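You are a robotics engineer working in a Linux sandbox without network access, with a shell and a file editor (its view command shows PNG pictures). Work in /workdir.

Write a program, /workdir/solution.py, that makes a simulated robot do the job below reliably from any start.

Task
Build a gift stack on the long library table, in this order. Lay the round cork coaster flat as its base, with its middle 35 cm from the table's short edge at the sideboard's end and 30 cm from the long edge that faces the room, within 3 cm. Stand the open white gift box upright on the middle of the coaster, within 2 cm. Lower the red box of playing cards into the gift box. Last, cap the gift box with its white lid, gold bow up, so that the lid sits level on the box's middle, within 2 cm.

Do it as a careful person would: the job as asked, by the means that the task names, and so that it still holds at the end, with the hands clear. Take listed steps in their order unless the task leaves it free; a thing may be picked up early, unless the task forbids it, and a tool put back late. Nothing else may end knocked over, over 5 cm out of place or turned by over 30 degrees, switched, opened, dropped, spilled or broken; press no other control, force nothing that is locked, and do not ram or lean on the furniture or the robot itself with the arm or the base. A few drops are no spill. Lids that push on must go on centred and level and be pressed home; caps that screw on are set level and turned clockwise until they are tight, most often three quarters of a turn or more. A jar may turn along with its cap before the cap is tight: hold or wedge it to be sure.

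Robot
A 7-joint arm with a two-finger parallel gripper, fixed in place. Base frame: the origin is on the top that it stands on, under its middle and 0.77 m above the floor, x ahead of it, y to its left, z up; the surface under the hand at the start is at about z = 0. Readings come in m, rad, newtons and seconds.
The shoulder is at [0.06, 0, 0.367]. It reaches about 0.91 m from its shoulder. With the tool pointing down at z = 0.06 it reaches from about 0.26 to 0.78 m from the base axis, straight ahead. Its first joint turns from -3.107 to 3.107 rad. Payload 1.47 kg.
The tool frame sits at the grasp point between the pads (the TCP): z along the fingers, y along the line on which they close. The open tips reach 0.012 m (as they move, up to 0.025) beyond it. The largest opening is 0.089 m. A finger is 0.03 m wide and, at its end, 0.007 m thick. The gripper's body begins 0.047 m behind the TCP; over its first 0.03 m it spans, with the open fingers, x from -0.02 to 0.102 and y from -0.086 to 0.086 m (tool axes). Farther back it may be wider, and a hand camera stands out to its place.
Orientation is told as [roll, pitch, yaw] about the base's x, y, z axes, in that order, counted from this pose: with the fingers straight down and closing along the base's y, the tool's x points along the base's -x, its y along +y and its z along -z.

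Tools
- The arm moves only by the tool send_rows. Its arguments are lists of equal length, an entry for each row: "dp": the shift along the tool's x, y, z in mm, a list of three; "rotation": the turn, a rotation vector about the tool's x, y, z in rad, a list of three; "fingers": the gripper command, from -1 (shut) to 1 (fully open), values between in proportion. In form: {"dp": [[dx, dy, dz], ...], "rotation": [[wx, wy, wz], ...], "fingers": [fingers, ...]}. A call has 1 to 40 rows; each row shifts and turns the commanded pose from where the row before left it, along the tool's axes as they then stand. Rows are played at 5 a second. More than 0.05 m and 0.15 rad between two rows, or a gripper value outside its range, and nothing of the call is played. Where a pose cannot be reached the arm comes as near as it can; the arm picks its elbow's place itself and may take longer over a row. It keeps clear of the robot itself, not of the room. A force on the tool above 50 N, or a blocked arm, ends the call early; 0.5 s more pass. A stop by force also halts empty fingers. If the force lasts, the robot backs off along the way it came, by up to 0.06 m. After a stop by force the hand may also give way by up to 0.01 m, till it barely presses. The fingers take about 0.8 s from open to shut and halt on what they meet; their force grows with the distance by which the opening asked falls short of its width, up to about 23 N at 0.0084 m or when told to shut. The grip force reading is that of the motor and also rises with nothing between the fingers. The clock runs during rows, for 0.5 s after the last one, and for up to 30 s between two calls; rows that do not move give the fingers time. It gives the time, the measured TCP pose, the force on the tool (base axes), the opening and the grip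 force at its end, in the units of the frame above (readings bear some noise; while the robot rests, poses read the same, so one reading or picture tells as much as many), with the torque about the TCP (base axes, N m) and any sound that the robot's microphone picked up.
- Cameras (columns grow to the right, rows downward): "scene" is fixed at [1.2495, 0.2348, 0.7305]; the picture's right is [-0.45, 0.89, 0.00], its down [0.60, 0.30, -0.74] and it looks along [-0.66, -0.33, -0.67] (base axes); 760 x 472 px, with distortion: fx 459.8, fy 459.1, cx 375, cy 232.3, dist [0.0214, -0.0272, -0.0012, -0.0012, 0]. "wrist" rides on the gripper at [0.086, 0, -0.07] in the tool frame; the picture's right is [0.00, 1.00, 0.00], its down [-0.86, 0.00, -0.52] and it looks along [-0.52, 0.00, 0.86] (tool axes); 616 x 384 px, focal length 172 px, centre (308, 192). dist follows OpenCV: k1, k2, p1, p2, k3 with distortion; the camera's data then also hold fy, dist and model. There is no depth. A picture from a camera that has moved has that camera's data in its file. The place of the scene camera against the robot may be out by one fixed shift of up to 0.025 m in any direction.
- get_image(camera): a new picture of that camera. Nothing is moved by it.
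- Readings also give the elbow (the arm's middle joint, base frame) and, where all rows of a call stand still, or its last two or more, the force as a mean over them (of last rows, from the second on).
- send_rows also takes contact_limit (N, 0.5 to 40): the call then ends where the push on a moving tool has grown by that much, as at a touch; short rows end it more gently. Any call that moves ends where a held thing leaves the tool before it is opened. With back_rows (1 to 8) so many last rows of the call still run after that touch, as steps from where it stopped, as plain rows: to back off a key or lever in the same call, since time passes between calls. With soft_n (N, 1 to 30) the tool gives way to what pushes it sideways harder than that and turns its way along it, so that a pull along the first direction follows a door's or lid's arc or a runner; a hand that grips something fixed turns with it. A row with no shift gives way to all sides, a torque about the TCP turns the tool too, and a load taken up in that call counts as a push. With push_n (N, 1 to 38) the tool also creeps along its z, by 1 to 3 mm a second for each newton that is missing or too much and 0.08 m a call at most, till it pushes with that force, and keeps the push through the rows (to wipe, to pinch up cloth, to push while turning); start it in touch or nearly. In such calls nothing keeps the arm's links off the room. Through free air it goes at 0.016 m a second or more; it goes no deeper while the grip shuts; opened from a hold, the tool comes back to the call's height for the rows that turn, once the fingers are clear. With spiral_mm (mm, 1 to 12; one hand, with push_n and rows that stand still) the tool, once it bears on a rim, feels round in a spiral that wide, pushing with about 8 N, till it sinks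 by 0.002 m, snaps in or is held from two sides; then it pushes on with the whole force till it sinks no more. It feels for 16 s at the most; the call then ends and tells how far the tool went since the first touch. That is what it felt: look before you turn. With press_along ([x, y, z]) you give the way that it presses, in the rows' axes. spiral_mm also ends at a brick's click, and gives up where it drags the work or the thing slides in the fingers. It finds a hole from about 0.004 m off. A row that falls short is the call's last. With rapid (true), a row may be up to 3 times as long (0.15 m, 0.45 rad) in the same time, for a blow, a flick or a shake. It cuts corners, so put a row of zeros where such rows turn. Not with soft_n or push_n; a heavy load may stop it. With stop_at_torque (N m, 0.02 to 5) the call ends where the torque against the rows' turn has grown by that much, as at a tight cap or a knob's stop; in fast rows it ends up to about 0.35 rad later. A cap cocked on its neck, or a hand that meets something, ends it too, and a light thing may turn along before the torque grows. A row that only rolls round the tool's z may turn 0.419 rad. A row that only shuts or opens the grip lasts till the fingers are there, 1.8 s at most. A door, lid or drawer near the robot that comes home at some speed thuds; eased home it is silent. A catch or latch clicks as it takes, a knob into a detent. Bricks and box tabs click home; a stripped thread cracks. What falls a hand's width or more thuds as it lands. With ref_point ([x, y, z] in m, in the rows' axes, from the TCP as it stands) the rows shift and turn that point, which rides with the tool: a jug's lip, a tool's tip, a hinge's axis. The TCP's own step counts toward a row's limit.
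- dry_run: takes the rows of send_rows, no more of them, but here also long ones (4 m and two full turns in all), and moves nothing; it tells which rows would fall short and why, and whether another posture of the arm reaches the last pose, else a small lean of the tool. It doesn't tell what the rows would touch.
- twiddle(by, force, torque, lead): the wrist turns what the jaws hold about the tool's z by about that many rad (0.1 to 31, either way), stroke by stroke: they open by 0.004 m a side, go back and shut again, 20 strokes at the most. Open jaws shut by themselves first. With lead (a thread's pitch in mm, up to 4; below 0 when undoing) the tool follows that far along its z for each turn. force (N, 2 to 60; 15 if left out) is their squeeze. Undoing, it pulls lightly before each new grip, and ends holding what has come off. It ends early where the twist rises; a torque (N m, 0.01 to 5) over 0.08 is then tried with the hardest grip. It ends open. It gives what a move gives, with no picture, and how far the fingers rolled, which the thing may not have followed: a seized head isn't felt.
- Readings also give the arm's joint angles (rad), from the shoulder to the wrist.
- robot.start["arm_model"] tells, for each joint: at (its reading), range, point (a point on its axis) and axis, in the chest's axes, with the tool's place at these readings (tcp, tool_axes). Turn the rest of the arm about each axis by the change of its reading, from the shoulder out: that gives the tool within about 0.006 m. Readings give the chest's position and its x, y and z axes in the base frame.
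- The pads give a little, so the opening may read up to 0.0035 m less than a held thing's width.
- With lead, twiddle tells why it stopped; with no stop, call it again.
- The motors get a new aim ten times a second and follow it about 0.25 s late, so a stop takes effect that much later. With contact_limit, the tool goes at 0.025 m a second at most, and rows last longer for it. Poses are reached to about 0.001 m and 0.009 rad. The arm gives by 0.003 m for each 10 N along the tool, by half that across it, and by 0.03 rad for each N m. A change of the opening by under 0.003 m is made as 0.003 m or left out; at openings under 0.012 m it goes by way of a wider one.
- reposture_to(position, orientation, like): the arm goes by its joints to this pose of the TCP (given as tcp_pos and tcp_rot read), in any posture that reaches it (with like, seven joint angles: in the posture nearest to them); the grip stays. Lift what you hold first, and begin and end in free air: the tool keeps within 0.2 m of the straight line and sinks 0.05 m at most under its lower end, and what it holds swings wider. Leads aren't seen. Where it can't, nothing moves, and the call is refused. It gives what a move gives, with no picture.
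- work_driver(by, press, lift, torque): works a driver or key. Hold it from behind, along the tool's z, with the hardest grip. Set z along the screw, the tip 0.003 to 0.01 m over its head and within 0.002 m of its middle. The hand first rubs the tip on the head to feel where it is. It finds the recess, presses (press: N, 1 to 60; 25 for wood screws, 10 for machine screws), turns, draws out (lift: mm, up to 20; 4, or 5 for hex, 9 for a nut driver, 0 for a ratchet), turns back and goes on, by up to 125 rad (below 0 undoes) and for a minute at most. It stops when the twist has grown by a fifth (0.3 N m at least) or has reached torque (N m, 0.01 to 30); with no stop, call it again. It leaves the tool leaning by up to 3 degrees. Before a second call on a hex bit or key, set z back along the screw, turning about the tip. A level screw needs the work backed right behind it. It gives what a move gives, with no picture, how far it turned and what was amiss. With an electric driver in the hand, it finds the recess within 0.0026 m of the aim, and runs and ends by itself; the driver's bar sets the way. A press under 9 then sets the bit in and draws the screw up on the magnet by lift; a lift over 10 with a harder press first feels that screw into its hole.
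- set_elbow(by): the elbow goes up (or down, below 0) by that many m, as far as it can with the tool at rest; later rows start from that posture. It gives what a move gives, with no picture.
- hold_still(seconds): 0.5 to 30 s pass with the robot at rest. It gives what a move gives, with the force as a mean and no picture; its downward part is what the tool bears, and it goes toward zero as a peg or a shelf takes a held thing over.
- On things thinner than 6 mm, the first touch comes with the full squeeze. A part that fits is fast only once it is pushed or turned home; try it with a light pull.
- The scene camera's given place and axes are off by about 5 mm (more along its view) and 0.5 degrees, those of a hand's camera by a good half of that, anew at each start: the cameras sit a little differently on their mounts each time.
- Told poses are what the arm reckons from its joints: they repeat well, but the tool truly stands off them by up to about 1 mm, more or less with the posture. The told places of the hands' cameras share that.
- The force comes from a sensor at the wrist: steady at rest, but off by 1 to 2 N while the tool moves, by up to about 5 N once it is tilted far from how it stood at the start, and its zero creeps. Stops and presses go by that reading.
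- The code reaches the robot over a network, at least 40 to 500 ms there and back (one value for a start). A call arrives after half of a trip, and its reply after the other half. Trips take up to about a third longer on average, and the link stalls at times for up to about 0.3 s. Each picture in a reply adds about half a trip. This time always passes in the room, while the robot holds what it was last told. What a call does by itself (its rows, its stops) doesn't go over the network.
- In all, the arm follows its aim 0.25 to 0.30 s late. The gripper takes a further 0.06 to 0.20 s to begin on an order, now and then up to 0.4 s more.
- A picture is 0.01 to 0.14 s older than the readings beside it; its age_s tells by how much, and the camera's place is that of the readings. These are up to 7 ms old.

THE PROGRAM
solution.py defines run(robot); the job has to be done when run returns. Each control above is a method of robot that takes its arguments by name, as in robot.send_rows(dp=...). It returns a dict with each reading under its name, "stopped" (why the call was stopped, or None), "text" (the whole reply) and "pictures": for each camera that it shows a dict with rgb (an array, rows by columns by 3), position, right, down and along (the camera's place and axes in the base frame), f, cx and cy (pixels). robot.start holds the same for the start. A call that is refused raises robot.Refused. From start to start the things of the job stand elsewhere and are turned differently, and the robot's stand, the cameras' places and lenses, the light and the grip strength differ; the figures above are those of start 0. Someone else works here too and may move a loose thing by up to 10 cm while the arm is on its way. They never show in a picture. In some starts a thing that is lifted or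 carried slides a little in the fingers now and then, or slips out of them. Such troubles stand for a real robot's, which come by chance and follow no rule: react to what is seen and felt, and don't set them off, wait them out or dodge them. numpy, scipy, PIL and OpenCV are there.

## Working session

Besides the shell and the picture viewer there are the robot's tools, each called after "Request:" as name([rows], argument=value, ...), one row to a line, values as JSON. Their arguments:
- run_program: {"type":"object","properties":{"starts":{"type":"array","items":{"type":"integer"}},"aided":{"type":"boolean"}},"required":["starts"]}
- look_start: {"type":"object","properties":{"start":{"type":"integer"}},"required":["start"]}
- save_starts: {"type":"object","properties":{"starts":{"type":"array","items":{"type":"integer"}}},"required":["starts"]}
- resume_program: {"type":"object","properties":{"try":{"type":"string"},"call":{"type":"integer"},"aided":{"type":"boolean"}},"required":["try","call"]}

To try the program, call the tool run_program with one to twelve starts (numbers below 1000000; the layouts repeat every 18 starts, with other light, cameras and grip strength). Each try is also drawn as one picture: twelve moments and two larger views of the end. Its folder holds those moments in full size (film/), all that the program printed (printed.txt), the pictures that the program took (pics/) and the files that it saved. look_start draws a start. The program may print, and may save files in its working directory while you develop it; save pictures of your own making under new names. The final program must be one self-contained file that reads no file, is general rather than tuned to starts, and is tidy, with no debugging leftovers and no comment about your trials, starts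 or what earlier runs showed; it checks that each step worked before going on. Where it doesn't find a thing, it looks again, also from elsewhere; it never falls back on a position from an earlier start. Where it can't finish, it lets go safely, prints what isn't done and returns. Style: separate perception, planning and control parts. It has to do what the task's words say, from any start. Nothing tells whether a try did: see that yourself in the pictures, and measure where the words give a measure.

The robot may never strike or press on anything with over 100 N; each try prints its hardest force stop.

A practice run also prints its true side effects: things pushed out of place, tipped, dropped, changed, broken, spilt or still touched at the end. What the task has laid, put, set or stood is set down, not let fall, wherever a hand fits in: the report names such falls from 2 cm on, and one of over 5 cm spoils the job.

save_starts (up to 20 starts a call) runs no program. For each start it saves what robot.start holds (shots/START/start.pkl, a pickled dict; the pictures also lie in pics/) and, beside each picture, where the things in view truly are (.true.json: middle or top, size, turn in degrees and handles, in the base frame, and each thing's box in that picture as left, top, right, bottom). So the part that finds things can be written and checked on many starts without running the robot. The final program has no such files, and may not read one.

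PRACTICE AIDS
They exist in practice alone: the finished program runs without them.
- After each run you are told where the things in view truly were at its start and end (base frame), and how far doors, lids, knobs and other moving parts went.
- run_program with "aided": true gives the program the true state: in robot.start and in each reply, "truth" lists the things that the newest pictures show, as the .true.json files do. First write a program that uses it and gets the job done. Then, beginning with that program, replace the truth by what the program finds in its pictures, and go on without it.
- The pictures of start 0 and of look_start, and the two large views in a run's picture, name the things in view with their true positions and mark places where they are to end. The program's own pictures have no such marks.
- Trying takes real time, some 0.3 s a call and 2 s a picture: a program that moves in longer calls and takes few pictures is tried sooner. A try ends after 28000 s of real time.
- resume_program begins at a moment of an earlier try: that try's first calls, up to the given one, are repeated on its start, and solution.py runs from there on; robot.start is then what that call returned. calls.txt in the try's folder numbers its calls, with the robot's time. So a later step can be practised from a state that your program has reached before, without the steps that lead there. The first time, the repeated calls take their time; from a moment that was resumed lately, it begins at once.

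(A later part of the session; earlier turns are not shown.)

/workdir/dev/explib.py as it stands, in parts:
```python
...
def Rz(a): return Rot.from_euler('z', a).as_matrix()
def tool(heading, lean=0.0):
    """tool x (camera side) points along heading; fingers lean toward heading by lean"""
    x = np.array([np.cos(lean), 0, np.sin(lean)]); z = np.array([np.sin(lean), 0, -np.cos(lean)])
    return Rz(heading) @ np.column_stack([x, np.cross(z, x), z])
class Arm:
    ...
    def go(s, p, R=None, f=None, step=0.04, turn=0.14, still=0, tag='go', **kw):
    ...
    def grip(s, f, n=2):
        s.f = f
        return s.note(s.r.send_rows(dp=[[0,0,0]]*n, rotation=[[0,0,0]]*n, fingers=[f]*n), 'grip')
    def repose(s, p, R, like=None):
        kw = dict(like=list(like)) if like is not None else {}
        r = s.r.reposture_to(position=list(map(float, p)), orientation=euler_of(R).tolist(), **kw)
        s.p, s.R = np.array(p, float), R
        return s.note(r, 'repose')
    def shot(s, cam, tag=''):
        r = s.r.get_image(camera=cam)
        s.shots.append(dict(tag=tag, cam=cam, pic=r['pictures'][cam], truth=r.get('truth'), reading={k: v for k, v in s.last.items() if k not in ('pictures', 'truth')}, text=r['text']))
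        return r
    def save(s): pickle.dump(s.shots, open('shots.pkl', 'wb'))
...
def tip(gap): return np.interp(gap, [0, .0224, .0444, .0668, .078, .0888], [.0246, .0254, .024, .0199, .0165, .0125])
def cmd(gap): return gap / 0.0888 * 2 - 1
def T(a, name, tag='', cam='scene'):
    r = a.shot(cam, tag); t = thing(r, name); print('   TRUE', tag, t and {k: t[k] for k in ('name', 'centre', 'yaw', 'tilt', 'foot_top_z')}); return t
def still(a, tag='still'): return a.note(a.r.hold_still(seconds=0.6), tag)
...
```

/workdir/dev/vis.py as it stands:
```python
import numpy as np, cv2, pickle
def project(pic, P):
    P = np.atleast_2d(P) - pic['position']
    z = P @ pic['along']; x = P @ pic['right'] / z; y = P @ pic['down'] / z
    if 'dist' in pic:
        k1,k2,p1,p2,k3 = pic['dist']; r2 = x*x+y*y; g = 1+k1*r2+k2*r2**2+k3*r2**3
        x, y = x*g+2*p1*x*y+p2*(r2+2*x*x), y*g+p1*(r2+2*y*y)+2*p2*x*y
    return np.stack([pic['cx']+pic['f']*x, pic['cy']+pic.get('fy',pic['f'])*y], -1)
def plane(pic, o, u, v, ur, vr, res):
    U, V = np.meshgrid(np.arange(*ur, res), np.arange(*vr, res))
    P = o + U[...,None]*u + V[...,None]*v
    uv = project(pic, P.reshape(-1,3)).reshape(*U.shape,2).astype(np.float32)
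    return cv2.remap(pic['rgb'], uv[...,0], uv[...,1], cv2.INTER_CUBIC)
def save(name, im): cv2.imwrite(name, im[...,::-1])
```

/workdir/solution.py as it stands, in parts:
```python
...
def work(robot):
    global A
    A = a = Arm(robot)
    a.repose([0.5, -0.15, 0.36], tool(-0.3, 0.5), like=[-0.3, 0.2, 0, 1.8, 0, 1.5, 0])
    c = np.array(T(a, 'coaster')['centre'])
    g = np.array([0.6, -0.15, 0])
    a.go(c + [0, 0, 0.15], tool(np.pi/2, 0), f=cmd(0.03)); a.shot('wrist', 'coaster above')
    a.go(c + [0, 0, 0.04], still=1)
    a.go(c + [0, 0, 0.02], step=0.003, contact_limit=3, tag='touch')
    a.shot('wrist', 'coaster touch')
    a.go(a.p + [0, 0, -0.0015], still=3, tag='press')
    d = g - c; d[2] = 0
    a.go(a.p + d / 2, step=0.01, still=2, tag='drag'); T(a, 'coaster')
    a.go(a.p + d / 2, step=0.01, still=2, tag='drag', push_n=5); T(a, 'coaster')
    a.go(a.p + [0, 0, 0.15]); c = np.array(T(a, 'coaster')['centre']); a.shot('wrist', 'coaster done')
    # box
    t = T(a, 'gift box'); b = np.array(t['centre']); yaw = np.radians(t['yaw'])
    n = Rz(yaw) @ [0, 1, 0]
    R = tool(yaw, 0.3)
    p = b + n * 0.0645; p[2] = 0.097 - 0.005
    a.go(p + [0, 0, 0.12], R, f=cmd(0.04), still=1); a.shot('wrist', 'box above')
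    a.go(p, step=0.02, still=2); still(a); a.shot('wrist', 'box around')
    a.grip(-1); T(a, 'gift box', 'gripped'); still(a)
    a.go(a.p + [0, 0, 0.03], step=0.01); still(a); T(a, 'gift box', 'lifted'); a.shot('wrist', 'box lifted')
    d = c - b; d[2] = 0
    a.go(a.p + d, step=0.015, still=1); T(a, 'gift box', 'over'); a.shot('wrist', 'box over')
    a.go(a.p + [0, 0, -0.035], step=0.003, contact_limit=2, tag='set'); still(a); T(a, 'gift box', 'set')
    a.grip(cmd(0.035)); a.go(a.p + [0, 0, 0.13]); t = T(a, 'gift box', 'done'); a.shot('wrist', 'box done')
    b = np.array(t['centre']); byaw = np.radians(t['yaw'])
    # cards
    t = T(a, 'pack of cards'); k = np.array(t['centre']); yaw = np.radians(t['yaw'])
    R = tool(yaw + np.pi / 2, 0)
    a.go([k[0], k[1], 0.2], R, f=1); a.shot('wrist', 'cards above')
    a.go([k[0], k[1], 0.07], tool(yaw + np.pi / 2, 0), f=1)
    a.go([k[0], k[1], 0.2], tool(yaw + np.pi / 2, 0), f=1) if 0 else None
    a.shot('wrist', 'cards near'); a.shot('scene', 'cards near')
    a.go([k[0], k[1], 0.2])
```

View /tmp/z2.png

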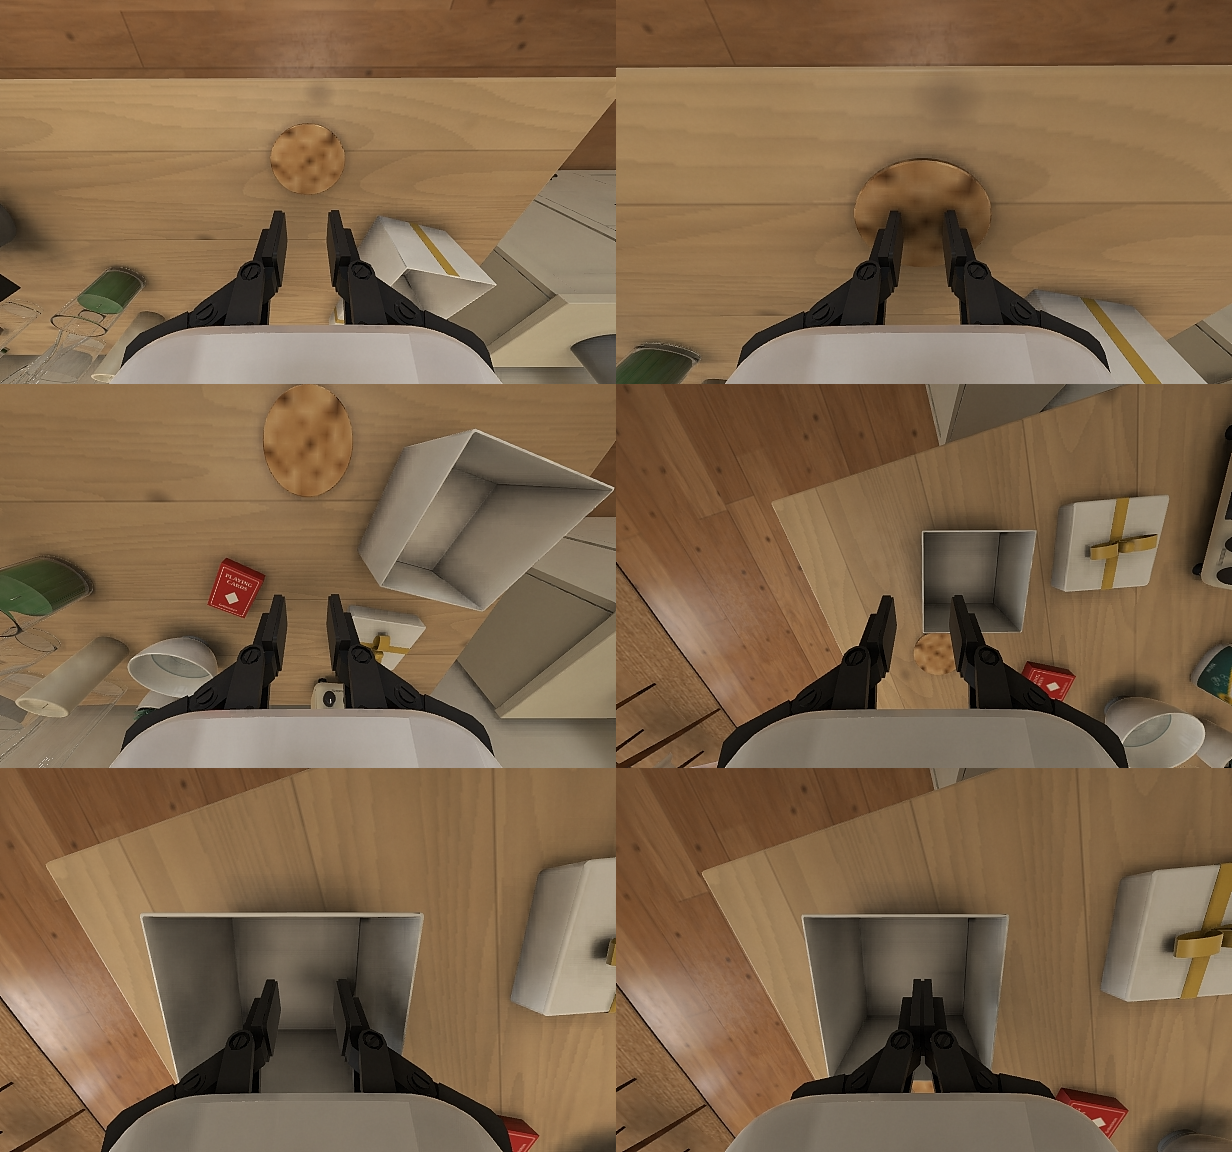

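```bash
cd /workdir/dev; cat > e3.py <<'EOF'
def run(robot):
    try: work(robot)
    finally: A.save()
def work(robot):
    global A
    A = a = Arm(robot)
    a.repose([0.5, -0.15, 0.36], tool(-0.3, 0.5), like=[-0.3, 0.2, 0, 1.8, 0, 1.5, 0])
    a.shot('wrist', 'survey')
    c = np.array(T(a, 'coaster')['centre']); c[2] = 0
    g = np.array([0.55, -0.15, 0])
    u = (g - c) / np.linalg.norm(g - c); h = math.atan2(u[1], u[0]); gap = 0.055
    off = 0.015 + math.sqrt(0.05**2 - (gap / 2)**2)
    s = c - u * (off + 0.012)
    a.go(s + [0, 0, 0.15], tool(h, 0), f=cmd(gap)); a.shot('wrist', 'coaster above')
    a.go(s + [0, 0, 0.04], still=1); T(a, 'coaster')
    a.go(s + [0, 0, 0.015], step=0.003, contact_limit=3, tag='touch')
    z = a.last['tcp_pos'][2] + 0.002
    a.go(s + [0, 0, z], still=1); a.shot('wrist', 'coaster touch')
    a.go((c + g) / 2 - u * off + [0, 0, z], step=0.012, still=1, tag='push'); T(a, 'coaster'); a.shot('wrist', 'coaster push')
    a.go(g - u * off + [0, 0, z], step=0.012, still=1, tag='push'); T(a, 'coaster')
    a.go(a.p - u * 0.005 + [0, 0, 0.01]); a.go(a.p + [0, 0, 0.17]); T(a, 'coaster'); a.shot('wrist', 'coaster done')
    t = T(a, 'box lid'); l = np.array(t['centre']); l[2] = 0; yaw = np.radians(t['yaw']) + np.pi
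    e = Rz(yaw) @ [1, 0, 0]; n = Rz(yaw) @ [0, 1, 0]
    a.go(l + [0, 0, 0.2], tool(yaw, 0), f=-1); a.shot('wrist', 'lid above')
    a.go(l + [0, 0, 0.1], tool(yaw, 0), f=-1); a.shot('wrist', 'lid above2')
    t = T(a, 'box lid'); l = np.array(t['centre']); l[2] = 0
    a.go(l + [0, 0, 0.1], tool(yaw - np.pi / 2, 0), f=-1); a.shot('wrist', 'lid above3')
    for de, dn in [(0, 0), (0.015, 0), (0.027, 0), (0.04, 0), (0.05, 0), (0.03, 0.035)]:
        p = l + de * e + dn * n
        a.go(p + [0, 0, 0.086], still=1)
        a.go(p + [0, 0, 0.04], step=0.003, contact_limit=2, tag=f'touch {de} {dn}')
        print('HEIGHT', de, dn, a.last['tcp_pos'][2] - 0.0246)
        a.go(p + [0, 0, 0.086])
    T(a, 'box lid')
    a.go(l + [0, 0, 0.1], f=1); a.go(l + [0, 0, 0.052], step=0.004, contact_limit=3, still=1); a.shot('wrist', 'lengthwise')
    a.grip(0.5); still(a); T(a, 'box lid'); a.grip(1)
    a.go(l + [0, 0, 0.1]); a.go(l + [0, 0, 0.1], tool(yaw, 0), f=0)
    for de in (0.028, 0):
        a.go(l + e * de + [0, 0, 0.058], step=0.01, still=1); a.grip(-1); still(a); T(a, 'box lid', f'grip {de}'); a.shot('wrist', 'across')
        a.go(a.p + [0, 0, 0.03], step=0.01, still=3); T(a, 'box lid', 'lifted'); a.shot('wrist', 'lifted')
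        a.go(a.p - [0, 0, 0.035], step=0.003, contact_limit=2); a.grip(0); T(a, 'box lid', 'down')
    a.go(l + [0, 0, 0.058], step=0.01, still=1); a.grip(-1)
    a.go(a.p + [0, 0, 0.2], step=0.02); a.go([0.6, -0.1, 0.35], tool(1.2, 0)); a.go([0.66, 0.03, 0.4], tool(1.2, 1.4)); T(a, 'box lid', 'shown')
    a.go([0.6, -0.1, 0.35], tool(1.2, 0))
EOF
cat explib.py e3.py > ../solution.py
```

```text
(no output)
```

Request:
run_program(starts=[14], aided=true)

```text
start 14: the program ran to its end; ended at 113 s after 84 calls; force stops 0; side effects: gift box lid is still touched; picture: runs/004_start14/film.png
truly, at the start (base frame, m): coaster middle [0.388, 0.08, 0.003], turned 22.0 degrees; left part of the library table top [0.62, -0.25, 0.0], turned 0.0 degrees; gift box middle [0.779, -0.115, 0.049], turned -73.0 degrees; pack of cards middle [0.492, -0.336, 0.01], turned 158.0 degrees; box lid middle [0.687, -0.332, 0.026], turned -98.0 degrees
truly, at the end (base frame, m): coaster middle [0.311, 0.038, 0.003], turned 14.0 degrees; left part of the library table top [0.62, -0.25, 0.0], turned 0.0 degrees; gift box middle [0.779, -0.115, 0.049], turned -73.0 degrees; pack of cards middle [0.492, -0.336, 0.01], turned 158.0 degrees; box lid middle [0.6, -0.102, 0.319], turned -119.0 degrees
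truly, parts that move: radio tuning knob turns from 0 (shut) to 270 (open) degrees: 0 at the start, 0 to 0 on the way, 0 at the end; radio volume knob turns from 0 (shut) to 270 (open) degrees: 0 at the start, 0 to 0 on the way, 0 at the end; spray bottle trigger turns from 0 (shut) to 20 (open) degrees: -0 at the start, -0 to -0 on the way, -0 at the end
 [0.2, 0.2, -0.4] M [-0.04, 0.03, -0.01] gap 0.0445 gf 0.2 stop None []
   TRUE down {'name': 'box lid', 'centre': [0.687, -0.332, 0.026], 'yaw': -106.0, 'tilt': 0, 'foot_top_z': [0.0, 0.052]}
go t 88.0 p [0.686, -0.3321, 0.0578] rot [0.004, -0.004, -1.709] F [0.3, 0.1, -0.2] M [-0.01, 0.05, -0.01] gap 0.0445 gf 0.1 stop None []
grip t 89.5 p [0.6861, -0.3319, 0.0578] rot [0.004, -0.004, -1.709] F [0.2, 0.2, -0.2] M [-0.06, 0.0, -0.01] gap 0.0181 gf 27.3 stop None []
still t 90.7 p [0.686, -0.332, 0.0578] rot [0.004, -0.004, -1.709] F [0.2, 0.0, -0.1] M [0.02, 0.03, 0.0] gap 0.0181 gf 27.5 stop None []
   TRUE grip 0 {'name': 'box lid', 'centre': [0.686, -0.332, 0.026], 'yaw': -106.0, 'tilt': 0, 'foot_top_z': [0.0, 0.052]}
go t 93.0 p [0.6861, -0.3321, 0.0878] rot [0.004, -0.004, -1.709] F [0.5, 0.1, -0.5] M [0.01, 0.08, 0.01] gap 0.0181 gf 28.0 stop None []
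   TRUE lifted {'name': 'box lid', 'centre': [0.686, -0.332, 0.056], 'yaw': -106.0, 'tilt': 0, 'foot_top_z': [0.03, 0.082]}
go t 96.6 p [0.6872, -0.3326, 0.0579] rot [0.004, -0.004, -1.709] F [0.2, 0.4, 0.5] M [-0.08, 0.09, -0.01] gap 0.0181 gf 27.8 stop stopped in row 12: the force on the tool changed by as much as was asked; the commanded pose now lies on the row's line, as far along as the tool got []
grip t 98.2 p [0.6865, -0.3319, 0.0578] rot [0.004, -0.004, -1.709] F [0.2, 0.1, -0.2] M [-0.03, 0.03, -0.01] gap 0.0441 gf 0.0 stop None []
   TRUE down {'name': 'box lid', 'centre': [0.686, -0.332, 0.026], 'yaw': -106.0, 'tilt': 0, 'foot_top_z': [0.0, 0.052]}
go t 99.5 p [0.6865, -0.3318, 0.0578] rot [0.004, -0.004, -1.709] F [0.3, 0.2, -0.1] M [-0.03, 0.04, -0.01] gap 0.0441 gf 0.2 stop None []
grip t 101.0 p [0.6866, -0.3318, 0.0578] rot [0.004, -0.004, -1.709] F [0.3, 0.0, -0.2] M [-0.01, 0.04, -0.01] gap 0.0181 gf 27.7 stop None []
go t 103.8 p [0.6868, -0.3327, 0.2576] rot [-0.002, -0.002, -1.709] F [0.3, 0.0, -0.5] M [0.0, 0.04, 0.0] gap 0.0181 gf 28.0 stop None []
go t 106.7 p [0.6006, -0.1017, 0.3504] rot [-0.005, 0.001, -1.941] F [0.2, 0.0, -0.6] M [0.0, 0.04, -0.01] gap 0.0181 gf 27.8 stop None []
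go t 109.5 p [0.6609, 0.0274, 0.4006] rot [-0.018, 1.401, -1.958] F [-2.8, 0.1, 2.7] M [-0.43, 0.12, -0.4] gap 0.0181 gf 27.3 stop None []
   TRUE shown {'name': 'box lid', 'centre': [0.672, 0.056, 0.395], 'yaw': -152.0, 'tilt': 80, 'foot_top_z': [0.312, 0.477]}
go t 112.5 p [0.6002, -0.1019, 0.3506] rot [-0.006, 0.0, -1.944] F [0.4, 0.1, -0.4] M [-0.01, 0.06, 0.0] gap 0.0181 gf 27.9 stop None []
```

```bash
cd /workdir; sed -e 's/the force on the tool changed.*got//' runs/004_start14/printed.txt | cut -c1-220 | head -72; python3 - <<'EOF'
import sys; sys.path.insert(0,'dev')
from vis import *
S = pickle.load(open('runs/004_start14/shots.pkl','rb'))
W=[s['pic']['rgb'] for s in S if s['cam']=='wrist']
print([s['tag'] for s in S if s['cam']=='wrist'])
sh=[s['pic']['rgb'] for s in S if s['tag']=='shown'][0]
save('/tmp/z2.png', np.vstack([np.hstack([W[1],W[3]]),np.hstack([W[6],W[7]]),np.hstack([W[8],W[12]]),np.hstack([sh[:384,:616],W[0]])]))
EOF
```

```text
repose t 4.1 p [0.5002, -0.1501, 0.3599] rot [-0.005, 0.499, 2.838] F [0.5, 0.8, -1.7] M [-0.15, -0.03, -0.07] gap 0.0887 gf 0.1 stop None []
   TRUE  {'name': 'coaster', 'centre': [0.388, 0.08, 0.003], 'yaw': 22.0, 'tilt': 0, 'foot_top_z': [0.0, 0.006]}
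go t 7.4 p [0.3483, 0.1366, 0.1501] rot [0.002, 0.002, 2.183] F [-0.1, 0.1, 0.1] M [0.0, -0.02, 0.0] gap 0.0547 gf 0.0 stop None []
go t 9.1 p [0.3485, 0.1362, 0.0399] rot [0.0, 0.002, 2.185] F [0.3, -0.1, 0.1] M [0.02, 0.04, -0.01] gap 0.0547 gf 0.0 stop None []
   TRUE  {'name': 'coaster', 'centre': [0.318, 0.055, 0.003], 'yaw': 23.0, 'tilt': 0, 'foot_top_z': [0.0, 0.006]}
touch t 11.8 p [0.3486, 0.1363, 0.0224] rot [0.0, 0.002, 2.185] F [0.1, 0.2, 0.3] M [0.0, 0.0, 0.0] gap 0.0547 gf 0.7 stop stopped in row 8:  []
go t 12.8 p [0.3487, 0.1361, 0.0244] rot [0.0, 0.002, 2.185] F [-0.2, -0.1, -0.3] M [0.02, -0.03, -0.01] gap 0.0547 gf 0.1 stop None []
push t 16.4 p [0.4357, 0.0113, 0.0246] rot [0.0, 0.002, 2.185] F [0.1, 0.0, -0.1] M [-0.01, 0.03, 0.01] gap 0.0547 gf 0.0 stop None []
   TRUE  {'name': 'coaster', 'centre': [0.311, 0.038, 0.003], 'yaw': 14.0, 'tilt': 0, 'foot_top_z': [0.0, 0.006]}
push t 20.1 p [0.5167, -0.1028, 0.0241] rot [0.0, 0.002, 2.185] F [-0.1, 0.1, -0.2] M [-0.02, -0.01, -0.01] gap 0.0547 gf 0.1 stop None []
   TRUE  {'name': 'coaster', 'centre': [0.311, 0.038, 0.003], 'yaw': 14.0, 'tilt': 0, 'foot_top_z': [0.0, 0.006]}
go t 21.2 p [0.5131, -0.0991, 0.0344] rot [0.0, 0.002, 2.185] F [0.1, -0.1, 0.0] M [0.02, 0.02, 0.0] gap 0.0547 gf 0.1 stop None []
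go t 22.8 p [0.5136, -0.0995, 0.2052] rot [0.0, 0.003, 2.185] F [0.4, 0.0, -0.2] M [0.0, 0.06, 0.0] gap 0.0547 gf 0.0 stop None []
   TRUE  {'name': 'coaster', 'centre': [0.311, 0.038, 0.003], 'yaw': 14.0, 'tilt': 0, 'foot_top_z': [0.0, 0.006]}
   TRUE  {'name': 'box lid', 'centre': [0.687, -0.332, 0.026], 'yaw': -98.0, 'tilt': 0, 'foot_top_z': [0.0, 0.052]}
go t 28.0 p [0.6865, -0.3321, 0.1995] rot [-0.002, 0.002, -1.712] F [0.0, -0.1, 0.1] M [0.01, 0.0, -0.02] gap 0.0 gf 21.5 stop None []
go t 29.5 p [0.6878, -0.3327, 0.1017] rot [0.002, 0.002, -1.712] F [0.6, -0.2, 0.6] M [0.02, 0.04, -0.01] gap 0.0 gf 22.2 stop None []
   TRUE  {'name': 'box lid', 'centre': [0.687, -0.332, 0.026], 'yaw': -98.0, 'tilt': 0, 'foot_top_z': [0.0, 0.052]}
go t 32.9 p [0.6863, -0.3317, 0.0995] rot [-0.003, 0.002, 2.998] F [0.2, 0.0, 0.2] M [0.0, 0.03, 0.0] gap 0.0 gf 22.1 stop None []
go t 34.4 p [0.6862, -0.3318, 0.0854] rot [-0.003, 0.0, 3.0] F [0.0, -0.1, 0.0] M [0.01, 0.0, 0.0] gap 0.0 gf 22.3 stop None []
touch 0 0 t 36.1 p [0.6871, -0.3319, 0.0769] rot [-0.003, 0.0, 3.0] F [0.6, 0.1, 0.6] M [-0.01, 0.01, 0.0] gap 0.0 gf 22.2 stop stopped in row 5:  []
HEIGHT 0 0 0.0523
go t 37.1 p [0.6861, -0.3314, 0.0856] rot [-0.003, 0.0, 3.0] F [0.2, -0.1, -0.2] M [0.01, 0.02, 0.0] gap 0.0 gf 22.0 stop None []
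go t 38.2 p [0.688, -0.3168, 0.0862] rot [-0.003, 0.002, 3.0] F [-0.3, -0.1, -0.2] M [0.03, -0.04, 0.0] gap 0.0 gf 22.4 stop None []
touch 0.015 0 t 40.1 p [0.6891, -0.3172, 0.0742] rot [-0.003, 0.0, 3.0] F [-0.2, -0.4, 0.1] M [0.04, 0.0, -0.01] gap 0.0 gf 21.9 stop stopped in row 6:  []
HEIGHT 0.015 0 0.049600000000000005
go t 41.1 p [0.6882, -0.3172, 0.0859] rot [-0.003, 0.0, 3.0] F [-0.1, -0.1, -0.1] M [0.03, -0.01, 0.0] gap 0.0 gf 21.9 stop None []
go t 42.2 p [0.6893, -0.3049, 0.0867] rot [-0.003, 0.002, 3.0] F [0.1, 0.0, 0.0] M [0.01, 0.02, 0.0] gap 0.0 gf 21.7 stop None []
touch 0.027 0 t 44.0 p [0.6899, -0.3051, 0.0755] rot [-0.003, 0.0, 3.0] F [-0.6, 0.0, 0.9] M [-0.01, 0.0, -0.01] gap 0.0 gf 22.5 stop stopped in row 6:  []
HEIGHT 0.027 0 0.0509
go t 45.0 p [0.6908, -0.3049, 0.0851] rot [-0.003, 0.0, 3.0] F [0.1, -0.1, -0.1] M [0.02, 0.01, -0.01] gap 0.0 gf 22.3 stop None []
go t 46.1 p [0.6928, -0.2919, 0.086] rot [-0.003, 0.002, 3.0] F [0.1, 0.0, -0.1] M [0.01, 0.02, 0.0] gap 0.0 gf 21.9 stop None []
touch 0.04 0 t 48.0 p [0.6931, -0.2923, 0.075] rot [-0.003, 0.0, 3.0] F [0.0, 0.1, 0.8] M [-0.01, 0.02, -0.01] gap 0.0 gf 22.7 stop stopped in row 6:  []
HEIGHT 0.04 0 0.0504
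go t 49.0 p [0.6923, -0.2925, 0.0861] rot [-0.003, 0.002, 3.0] F [0.1, 0.2, -0.1] M [-0.03, 0.02, 0.0] gap 0.0 gf 22.0 stop None []
go t 50.0 p [0.6931, -0.2821, 0.0864] rot [-0.003, 0.0, 3.0] F [0.1, -0.1, -0.5] M [0.02, 0.01, 0.0] gap 0.0 gf 22.0 stop None []
touch 0.05 0 t 52.1 p [0.6938, -0.2823, 0.07] rot [-0.005, 0.0, 3.0] F [-0.2, 0.3, 0.8] M [0.03, 0.0, -0.01] gap 0.0 gf 22.2 stop stopped in row 7:  []
HEIGHT 0.05 0 0.04540000000000001
go t 53.1 p [0.6938, -0.283, 0.0862] rot [-0.003, 0.002, 3.0] F [0.1, 0.1, -0.3] M [-0.01, -0.01, 0.0] gap 0.0 gf 22.5 stop None []
go t 54.4 p [0.6559, -0.2975, 0.0863] rot [-0.005, 0.002, 3.0] F [0.3, -0.1, -0.2] M [0.02, 0.04, 0.0] gap 0.0 gf 22.3 stop None []
touch 0.03 0.035 t 57.7 p [0.6563, -0.2976, 0.0538] rot [-0.003, 0.0, 3.0] F [0.2, -0.1, 0.5] M [0.01, 0.03, -0.01] gap 0.0 gf 22.2 stop stopped in row 13:  []
HEIGHT 0.03 0.035 0.0292
go t 59.3 p [0.6558, -0.2976, 0.0857] rot [-0.003, 0.002, 3.0] F [0.1, -0.1, -0.2] M [0.01, 0.02, -0.01] gap 0.0 gf 21.6 stop None []
   TRUE  {'name': 'box lid', 'centre': [0.688, -0.332, 0.026], 'yaw': -98.0, 'tilt': 0, 'foot_top_z': [0.0, 0.052]}
go t 61.4 p [0.6871, -0.3309, 0.1] rot [-0.004, -0.002, 3.0] F [0.2, 0.1, -0.2] M [-0.01, 0.02, -0.01] gap 0.0887 gf 0.0 stop None []
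go t 64.6 p [0.6871, -0.3314, 0.0578] rot [-0.004, -0.002, 3.0] F [0.1, -0.3, 0.2] M [0.0, 0.01, 0.0] gap 0.0887 gf 0.3 stop stopped in row 13:  []
grip t 66.3 p [0.6904, -0.3327, 0.0686] rot [-0.003, 0.009, 3.002] F [-2.1, 1.7, 11.4] M [0.11, 0.06, 0.0] gap 0.0684 gf 4.4 stop None []
still t 67.5 p [0.6904, -0.3327, 0.0687] rot [-0.003, 0.009, 3.002] F [-2.0, 1.5, 11.4] M [0.13, 0.05, 0.0] gap 0.0684 gf 4.5 stop None []
   TRUE  {'name': 'box lid', 'centre': [0.69, -0.333, 0.026], 'yaw': -98.0, 'tilt': 0, 'foot_top_z': [0.0, 0.052]}
grip t 70.1 p [0.6908, -0.3327, 0.0701] rot [-0.003, 0.009, 3.0] F [0.1, 0.0, -0.5] M [0.0, 0.01, -0.01] gap 0.0887 gf 0.0 stop None []
go t 71.3 p [0.6874, -0.3318, 0.1007] rot [-0.007, 0.002, 3.0] F [0.1, -0.2, 0.0] M [0.05, 0.02, -0.01] gap 0.0887 gf 0.0 stop None []
go t 74.4 p [0.6875, -0.3314, 0.1008] rot [0.002, -0.004, -1.71] F [0.4, 0.2, -0.1] M [-0.03, 0.05, -0.01] gap 0.0441 gf 0.1 stop None []
go t 76.5 p [0.6909, -0.3034, 0.0584] rot [0.002, -0.004, -1.709] F [0.3, 0.1, 0.0] M [-0.01, 0.04, -0.02] gap 0.0441 gf 0.1 stop None []
grip t 77.9 p [0.6909, -0.3033, 0.0583] rot [0.0, -0.004, -1.709] F [0.3, -0.1, -0.1] M [0.01, 0.06, -0.01] gap 0.0181 gf 28.3 stop None []
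still t 79.2 p [0.6909, -0.3033, 0.0583] rot [0.002, -0.004, -1.709] F [0.2, -0.2, 0.0] M [0.03, 0.05, -0.01] gap 0.0181 gf 27.4 stop None []
   TRUE grip 0.028 {'name': 'box lid', 'centre': [0.686, -0.332, 0.026], 'yaw': -106.0, 'tilt': 0, 'foot_top_z': [0.0, 0.052]}
go t 81.4 p [0.691, -0.3035, 0.0885] rot [0.002, -0.004, -1.709] F [0.1, 0.1, -0.5] M [-0.01, 0.02, -0.01] gap 0.0181 gf 28.3 stop None []
   TRUE lifted {'name': 'box lid', 'centre': [0.686, -0.332, 0.056], 'yaw': -106.0, 'tilt': 0, 'foot_top_z': [0.03, 0.082]}
go t 84.9 p [0.6916, -0.3033, 0.0584] rot [0.002, -0.004, -1.709] F [0.2, 0.1, -0.5] M [-0.01, -0.01, -0.01] gap 0.0181 gf 27.6 stop stopped in row 12:  []
grip t 86.4 p [0.6917, -0.3033, 0.0584] rot [0.002, -0.004, -1.709] F [0.2, 0.2, -0.4] M [-0.04, 0.03, -0.01] gap 0.0445 gf 0.2 stop None []
   TRUE down {'name': 'box lid', 'centre': [0.687, -0.332, 0.026], 'yaw': -106.0, 'tilt': 0, 'foot_top_z': [0.0, 0.052]}
go t 88.0 p [0.686, -0.3321, 0.0578] rot [0.004, -0.004, -1.709] F [0.3, 0.1, -0.2] M [-0.01, 0.05, -0.01] gap 0.0445 gf 0.1 stop None []
grip t 89.5 p [0.6861, -0.3319, 0.0578] rot [0.004, -0.004, -1.709] F [0.2, 0.2, -0.2] M [-0.06, 0.0, -0.01] gap 0.0181 gf 27.3 stop None []
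still t 90.7 p [0.686, -0.332, 0.0578] rot [0.004, -0.004, -1.709] F [0.2, 0.0, -0.1] M [0.02, 0.03, 0.0] gap 0.0181 gf 27.5 stop None []
   TRUE grip 0 {'name': 'box lid', 'centre': [0.686, -0.332, 0.026], 'yaw': -106.0, 'tilt': 0, 'foot_top_z': [0.0, 0.052]}
go t 93.0 p [0.6861, -0.3321, 0.0878] rot [0.004, -0.004, -1.709] F [0.5, 0.1, -0.5] M [0.01, 0.08, 0.01] gap 0.0181 gf 28.0 stop None []
   TRUE lifted {'name': 'box lid', 'centre': [0.686, -0.332, 0.056], 'yaw': -106.0, 'tilt': 0, 'foot_top_z': [0.03, 0.082]}
go t 96.6 p [0.6872, -0.3326, 0.0579] rot [0.004, -0.004, -1.709] F [0.2, 0.4, 0.5] M [-0.08, 0.09, -0.01] gap 0.0181 gf 27.8 stop stopped in row 12:  []
grip t 98.2 p [0.6865, -0.3319, 0.0578] rot [0.004, -0.004, -1.709] F [0.2, 0.1, -0.2] M [-0.03, 0.03, -0.01] gap 0.0441 gf 0.0 stop None []
   TRUE down {'name': 'box lid', 'centre': [0.686, -0.332, 0.026], 'yaw': -106.0, 'tilt': 0, 'foot_top_z': [0.0, 0.052]}
go t 99.5 p [0.6865, -0.3318, 0.0578] rot [0.004, -0.004, -1.709] F [0.3, 0.2, -0.1] M [-0.03, 0.04, -0.01] gap 0.0441 gf 0.2 stop None []
grip t 101.0 p [0.6866, -0.3318, 0.0578] rot [0.004, -0.004, -1.709] F [0.3, 0.0, -0.2] M [-0.01, 0.04, -0.01] gap 0.0181 gf 27.7 stop None []
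['survey', 'coaster above', 'coaster touch', 'coaster push', 'coaster done', 'lid above', 'lid above2', 'lid above3', 'lengthwise', 'across', 'lifted', 'across', 'lifted']
```

View /tmp/z2.png

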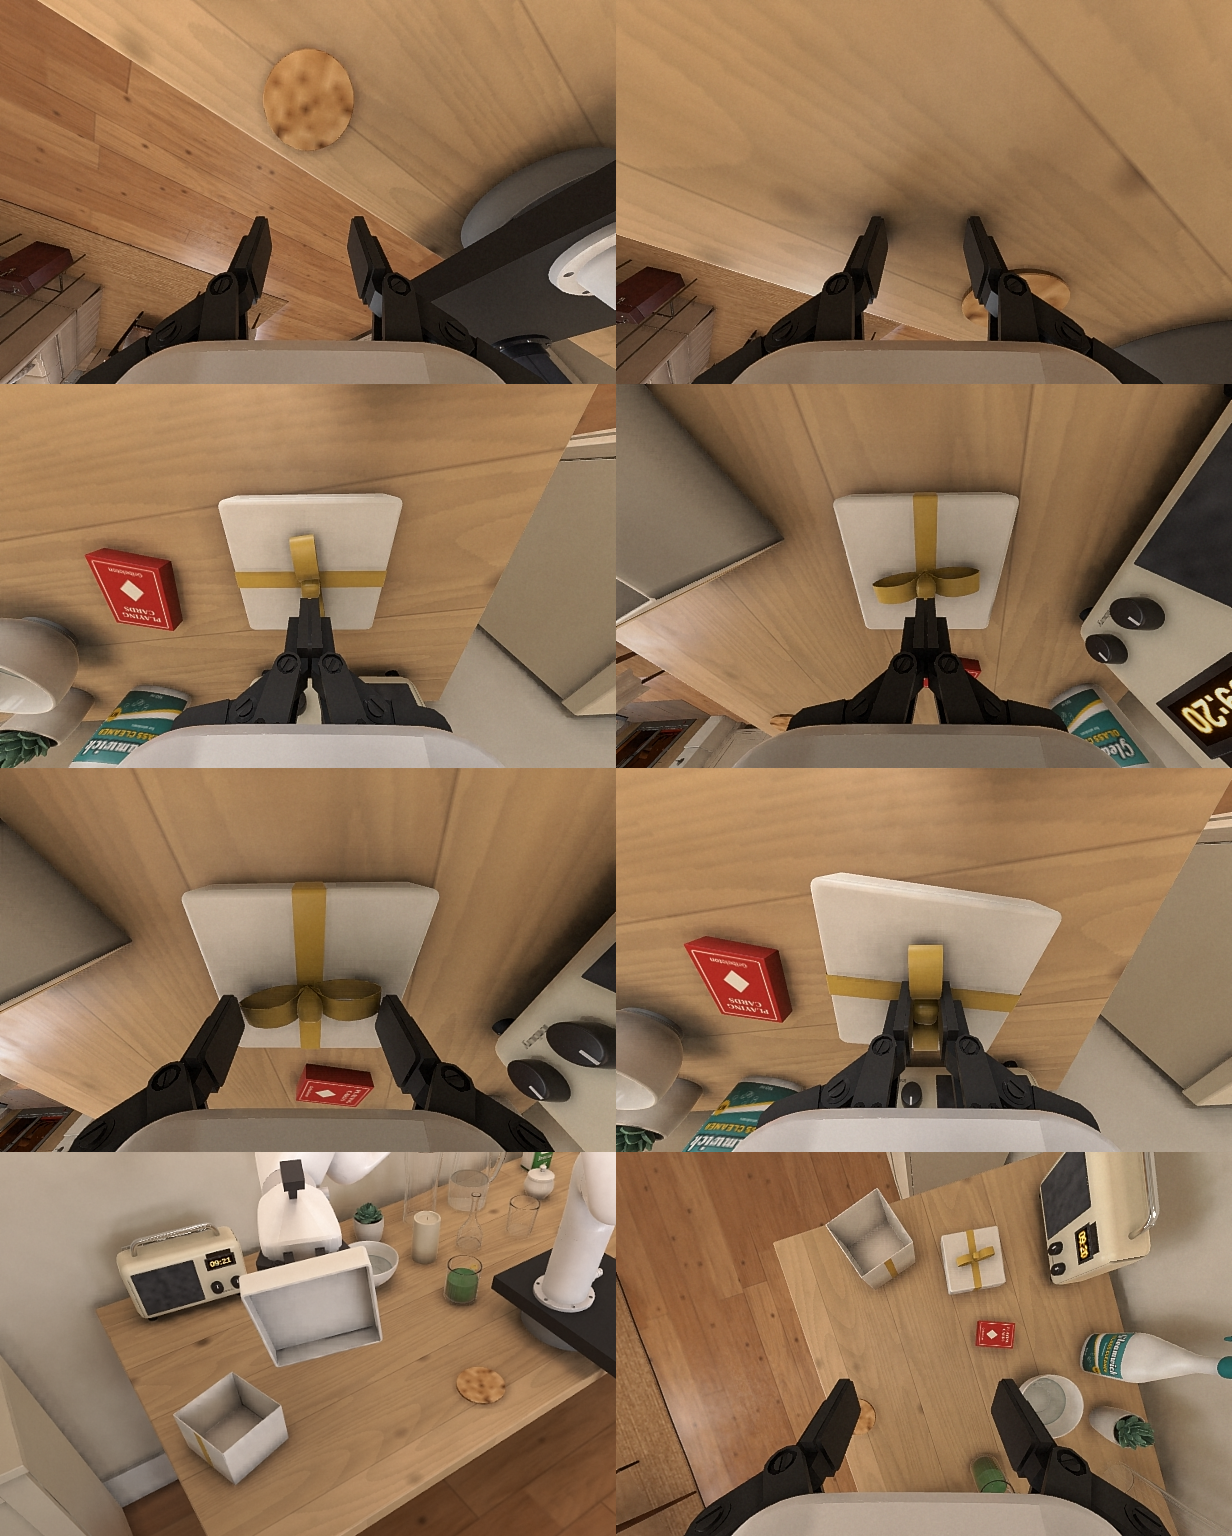

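```bash
cd /workdir/dev; cat > e4.py <<'EOF'
def run(robot):
    try: work(robot)
    finally: A.save()
def near(h, p, period):
    az = math.atan2(p[1], p[0] - 0.06)
    return az + (h - az + period / 2) % period - period / 2
def P(t): return np.array([t['centre'][0], t['centre'][1], 0]), np.radians(t['yaw'])
def work(robot):
    global A
    A = a = Arm(robot); Z = np.array([0, 0, 1.0])
    a.repose([0.5, -0.15, 0.36], tool(-0.3, 0.5), like=[-0.3, 0.2, 0, 1.8, 0, 1.5, 0])
    g = np.array([0.55, -0.15, 0])
    for k in range(3):
        c, _ = P(T(a, 'coaster'))
        u = (g - c) / np.linalg.norm(g - c); h = math.atan2(u[1], u[0]); gap = 0.055
        off = 0.015 + math.sqrt(0.05**2 - (gap / 2)**2)
        s = c - u * (off + 0.012)
        if k == 0: a.go(s + 0.15 * Z, tool(h, 0), f=cmd(gap))
        a.go(s + 0.045 * Z, tool(h, 0), still=1); a.shot('wrist', 'coaster low')
        if np.linalg.norm(P(T(a, 'coaster'))[0] - c) < 0.003: break
    z = tip(gap) + 0.0025
    a.go(s + z * Z, step=0.004, still=1, contact_limit=3); a.shot('wrist', 'coaster touch')
    a.go((c + g) / 2 - u * off + [0, 0, z], step=0.012, still=1, tag='push'); T(a, 'coaster'); a.shot('wrist', 'coaster push')
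    a.go(g - u * off + [0, 0, z], step=0.012, still=1, tag='push'); T(a, 'coaster')
    a.go(a.p - u * 0.005 + [0, 0, 0.01]); a.go(a.p + [0, 0, 0.17]); c, _ = P(T(a, 'coaster')); a.shot('wrist', 'coaster done')
    b, yaw = P(T(a, 'gift box')); yaw = near(yaw, b, np.pi / 2)
    n = Rz(yaw) @ [0, 1, 0]
    R = tool(yaw, 0.3)
    p = b + n * 0.0645 + 0.092 * Z
    a.go(p + [0, 0, 0.12], R, f=cmd(0.04), still=1); a.shot('wrist', 'box above')
    a.go(p + 0.045 * Z); a.shot('wrist', 'box pre'); T(a, 'gift box')
    a.go(p, step=0.02, still=2); still(a); a.shot('wrist', 'box around')
    a.grip(-1); T(a, 'gift box', 'gripped'); still(a)
    a.go(a.p + [0, 0, 0.03], step=0.01); still(a); T(a, 'gift box', 'lifted'); a.shot('wrist', 'box lifted')
    a.go(a.p + c - b, step=0.015, still=1); T(a, 'gift box', 'over'); a.shot('wrist', 'box over')
    a.go(a.p + [0, 0, -0.035], step=0.003, contact_limit=2, tag='set'); still(a); T(a, 'gift box', 'set')
    a.grip(cmd(0.035)); a.go(a.p + [0, 0, 0.13]); b, byaw = P(T(a, 'gift box', 'done')); a.shot('wrist', 'box done'); T(a, 'coaster', cam='wrist')
    k, yaw = P(T(a, 'pack of cards')); yaw = near(yaw + np.pi / 2, k, np.pi)
    a.go(k + 0.2 * Z, tool(yaw, 0), f=1); a.shot('wrist', 'cards above')
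    a.go(k + 0.06 * Z, still=1); a.shot('wrist', 'cards near'); T(a, 'pack of cards', cam='wrist')
    a.go(k + 0.026 * Z, step=0.01, still=1); a.grip(-1); still(a); T(a, 'pack of cards', 'gripped', cam='wrist')
    a.go(a.p + 0.13 * Z, step=0.02); still(a); T(a, 'pack of cards', 'lifted', cam='wrist')
    h = near(byaw + np.pi / 4, b, np.pi / 2)
    a.go(b - Rz(h) @ [0.1, 0, 0] + 0.19 * Z, tool(h, 0), still=1); T(a, 'pack of cards', 'before', cam='wrist')
    a.go(b + 0.155 * Z, tool(h, 0), still=1); T(a, 'pack of cards', 'over', cam='wrist')
    a.go(b + 0.025 * Z, step=0.004, contact_limit=2, tag='lower'); still(a); T(a, 'pack of cards', 'low', cam='wrist'); T(a, 'gift box')
    a.go(a.p + 0.001 * Z); a.grip(cmd(0.072)); still(a); T(a, 'pack of cards', 'released', cam='wrist')
    a.go(a.p + 0.15 * Z, step=0.015); T(a, 'pack of cards', 'done', cam='wrist'); b, byaw = P(T(a, 'gift box'))
    for hh in (-1.5, 0, 1.5):
        a.go(b + 0.16 * Z, tool(near(byaw, b, np.pi / 2) + hh, 0), f=cmd(0.044), still=2); a.shot('wrist', 'box calib')
    l, yaw = P(T(a, 'box lid')); yaw = near(yaw, l, np.pi); sk = np.radians(8)
    a.go(l + 0.2 * Z, tool(yaw + sk, 0), f=0); a.go(l + 0.09 * Z, still=1); a.shot('wrist', 'lid pre')
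    a.go(l + 0.057 * Z, step=0.01, still=1); a.grip(-1); T(a, 'box lid', 'gripped', cam='wrist')
    a.go(a.p + 0.125 * Z, step=0.02, still=2); t = T(a, 'box lid', 'lifted', cam='wrist')
    h = near(byaw, b, np.pi / 2) + sk
    a.go(b - Rz(h) @ [0.13, 0, 0] + 0.2 * Z, tool(h, 0), still=2); T(a, 'box lid', 'before', cam='wrist')
    a.go(b + 0.17 * Z, still=2); l2, y2 = P(T(a, 'box lid', 'over', cam='wrist'))
    a.go(a.p + b - l2, still=2); T(a, 'box lid', 'over', cam='wrist')
    a.go(a.p - 0.045 * Z, step=0.002, contact_limit=3, tag='cap'); still(a); T(a, 'box lid', 'capped', cam='wrist'); T(a, 'gift box')
    a.grip(0); a.go(a.p + 0.12 * Z); T(a, 'box lid', 'done', cam='wrist'); T(a, 'box lid', 'done')
EOF
cat explib.py e4.py > ../solution.py
```

```text
(no output)
```

Request:
run_program(starts=[14], aided=true)

```text
start 14: the program ran to its end; ended at 125 s after 105 calls; force stops 0; side effects: none; picture: runs/005_start14/film.png
truly, at the start (base frame, m): coaster middle [0.388, 0.08, 0.003], turned 22.0 degrees; left part of the library table top [0.62, -0.25, 0.0], turned 0.0 degrees; gift box middle [0.779, -0.115, 0.049], turned -73.0 degrees; pack of cards middle [0.492, -0.336, 0.01], turned 158.0 degrees; box lid middle [0.687, -0.332, 0.026], turned -98.0 degrees
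truly, at the end (base frame, m): left part of the library table top [0.62, -0.25, 0.0], turned 0.0 degrees; gift box middle [0.529, -0.134, 0.055], turned -61.0 degrees; pack of cards middle [0.533, -0.137, 0.02], turned -107.0 degrees; box lid middle [0.684, -0.315, 0.026], turned -97.0 degrees; radio tuning knob middle [0.598, -0.497, 0.056], turned to 0.0 degrees (shut 0.0, open 270.0); water bowl middle [0.3, -0.39, 0.034], turned 180.0 degrees; radio volume knob middle [0.644, -0.504, 0.056], turned to 0.0 degrees (shut 0.0, open 270.0); spray bottle trigger middle [0.402, -0.588, 0.225], turned to -0.0 degrees (shut 0.0, open 20.0); spray bottle middle [0.37, -0.57, 0.135], turned 150.0 degrees; radio middle [0.688, -0.562, 0.096], turned 172.0 degrees; jar candle middle [0.15, -0.21, 0.045], turned 180.0 degrees; pillar candle middle [0.12, -0.39, 0.06], turned 180.0 degrees; succulent middle [0.19, -0.55, 0.053], turned 180.0 degrees
truly, parts that move: radio tuning knob turns from 0 (shut) to 270 (open) degrees: 0 at the start, 0 to 0 on the way, 0 at the end; radio volume knob turns from 0 (shut) to 270 (open) degrees: 0 at the start, 0 to 0 on the way, 0 at the end; spray bottle trigger turns from 0 (shut) to 20 (open) degrees: -0 at the start, -0 to -0 on the way, -0 at the end
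3] M [-0.02, 0.05, -0.01] gap 0.0445 gf 0.0 stop None []
go t 101.9 p [0.6224, -0.2496, 0.0493] rot [-0.019, -0.014, 0.144] F [1.2, -6.6, 16.1] M [-0.5, -0.05, -0.03] gap 0.0467 gf 5.4 stop None []
grip t 107.8 p [0.6212, -0.2441, 0.0457] rot [-0.001, -0.014, 0.147] F [0.2, -0.7, 11.7] M [-0.02, -0.07, -0.02] gap 0.0181 gf 23.2 stop None []
   TRUE gripped {'name': 'box lid', 'centre': [0.685, -0.314, 0.027], 'yaw': -97.0, 'tilt': 1, 'foot_top_z': [0.0, 0.055]}
go t 110.5 p [0.6188, -0.243, 0.1625] rot [0.002, 0.0, 0.148] F [0.1, 0.3, -0.2] M [-0.04, 0.02, -0.01] gap 0.0 gf 21.2 stop None []
   TRUE lifted {'name': 'box lid', 'centre': [0.684, -0.315, 0.026], 'yaw': -97.0, 'tilt': 0, 'foot_top_z': [0.0, 0.052]}
go t 111.5 p [0.6188, -0.243, 0.1625] rot [0.0, 0.0, 0.148] F [0.1, 0.0, -0.3] M [0.0, 0.02, -0.01] gap 0.0 gf 21.0 stop None []
   TRUE before {'name': 'box lid', 'centre': [0.684, -0.315, 0.026], 'yaw': -97.0, 'tilt': 0, 'foot_top_z': [0.0, 0.052]}
go t 113.5 p [0.4901, -0.2621, 0.1323] rot [0.002, 0.0, 0.148] F [0.4, 0.1, -0.1] M [-0.02, 0.07, 0.0] gap 0.0 gf 21.6 stop None []
   TRUE over {'name': 'box lid', 'centre': [0.684, -0.315, 0.026], 'yaw': -97.0, 'tilt': 0, 'foot_top_z': [0.0, 0.052]}
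go t 114.6 p [0.4992, -0.2828, 0.133] rot [0.002, 0.0, 0.142] F [0.2, -0.1, -0.2] M [0.01, 0.03, -0.01] gap 0.0 gf 20.7 stop None []
   TRUE over {'name': 'box lid', 'centre': [0.684, -0.315, 0.026], 'yaw': -97.0, 'tilt': 0, 'foot_top_z': [0.0, 0.052]}
cap t 120.1 p [0.4994, -0.2822, 0.0867] rot [0.002, 0.0, 0.142] F [0.2, 0.0, 0.1] M [-0.01, 0.03, -0.01] gap 0.0 gf 20.9 stop None []
still t 121.3 p [0.4994, -0.2822, 0.0869] rot [0.0, 0.0, 0.142] F [0.3, 0.0, -0.1] M [-0.01, 0.04, -0.01] gap 0.0 gf 19.9 stop None []
   TRUE capped {'name': 'box lid', 'centre': [0.684, -0.315, 0.026], 'yaw': -97.0, 'tilt': 0, 'foot_top_z': [0.0, 0.052]}
   TRUE  {'name': 'gift box', 'centre': [0.529, -0.134, 0.055], 'yaw': -61.0, 'tilt': 0, 'foot_top_z': [0.006, 0.103]}
grip t 123.6 p [0.4994, -0.2822, 0.0869] rot [0.0, 0.0, 0.142] F [0.2, 0.2, 0.0] M [-0.04, 0.03, -0.01] gap 0.0445 gf 0.0 stop None []
go t 124.8 p [0.4985, -0.2813, 0.2061] rot [0.002, -0.002, 0.142] F [0.0, 0.3, -0.3] M [-0.04, 0.0, -0.01] gap 0.0445 gf 0.1 stop None []
   TRUE done {'name': 'box lid', 'centre': [0.684, -0.315, 0.026], 'yaw': -97.0, 'tilt': 0, 'foot_top_z': [0.0, 0.052]}
   TRUE done {'name': 'box lid', 'centre': [0.684, -0.315, 0.026], 'yaw': -97.0, 'tilt': 0, 'foot_top_z': [0.0, 0.052]}
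```

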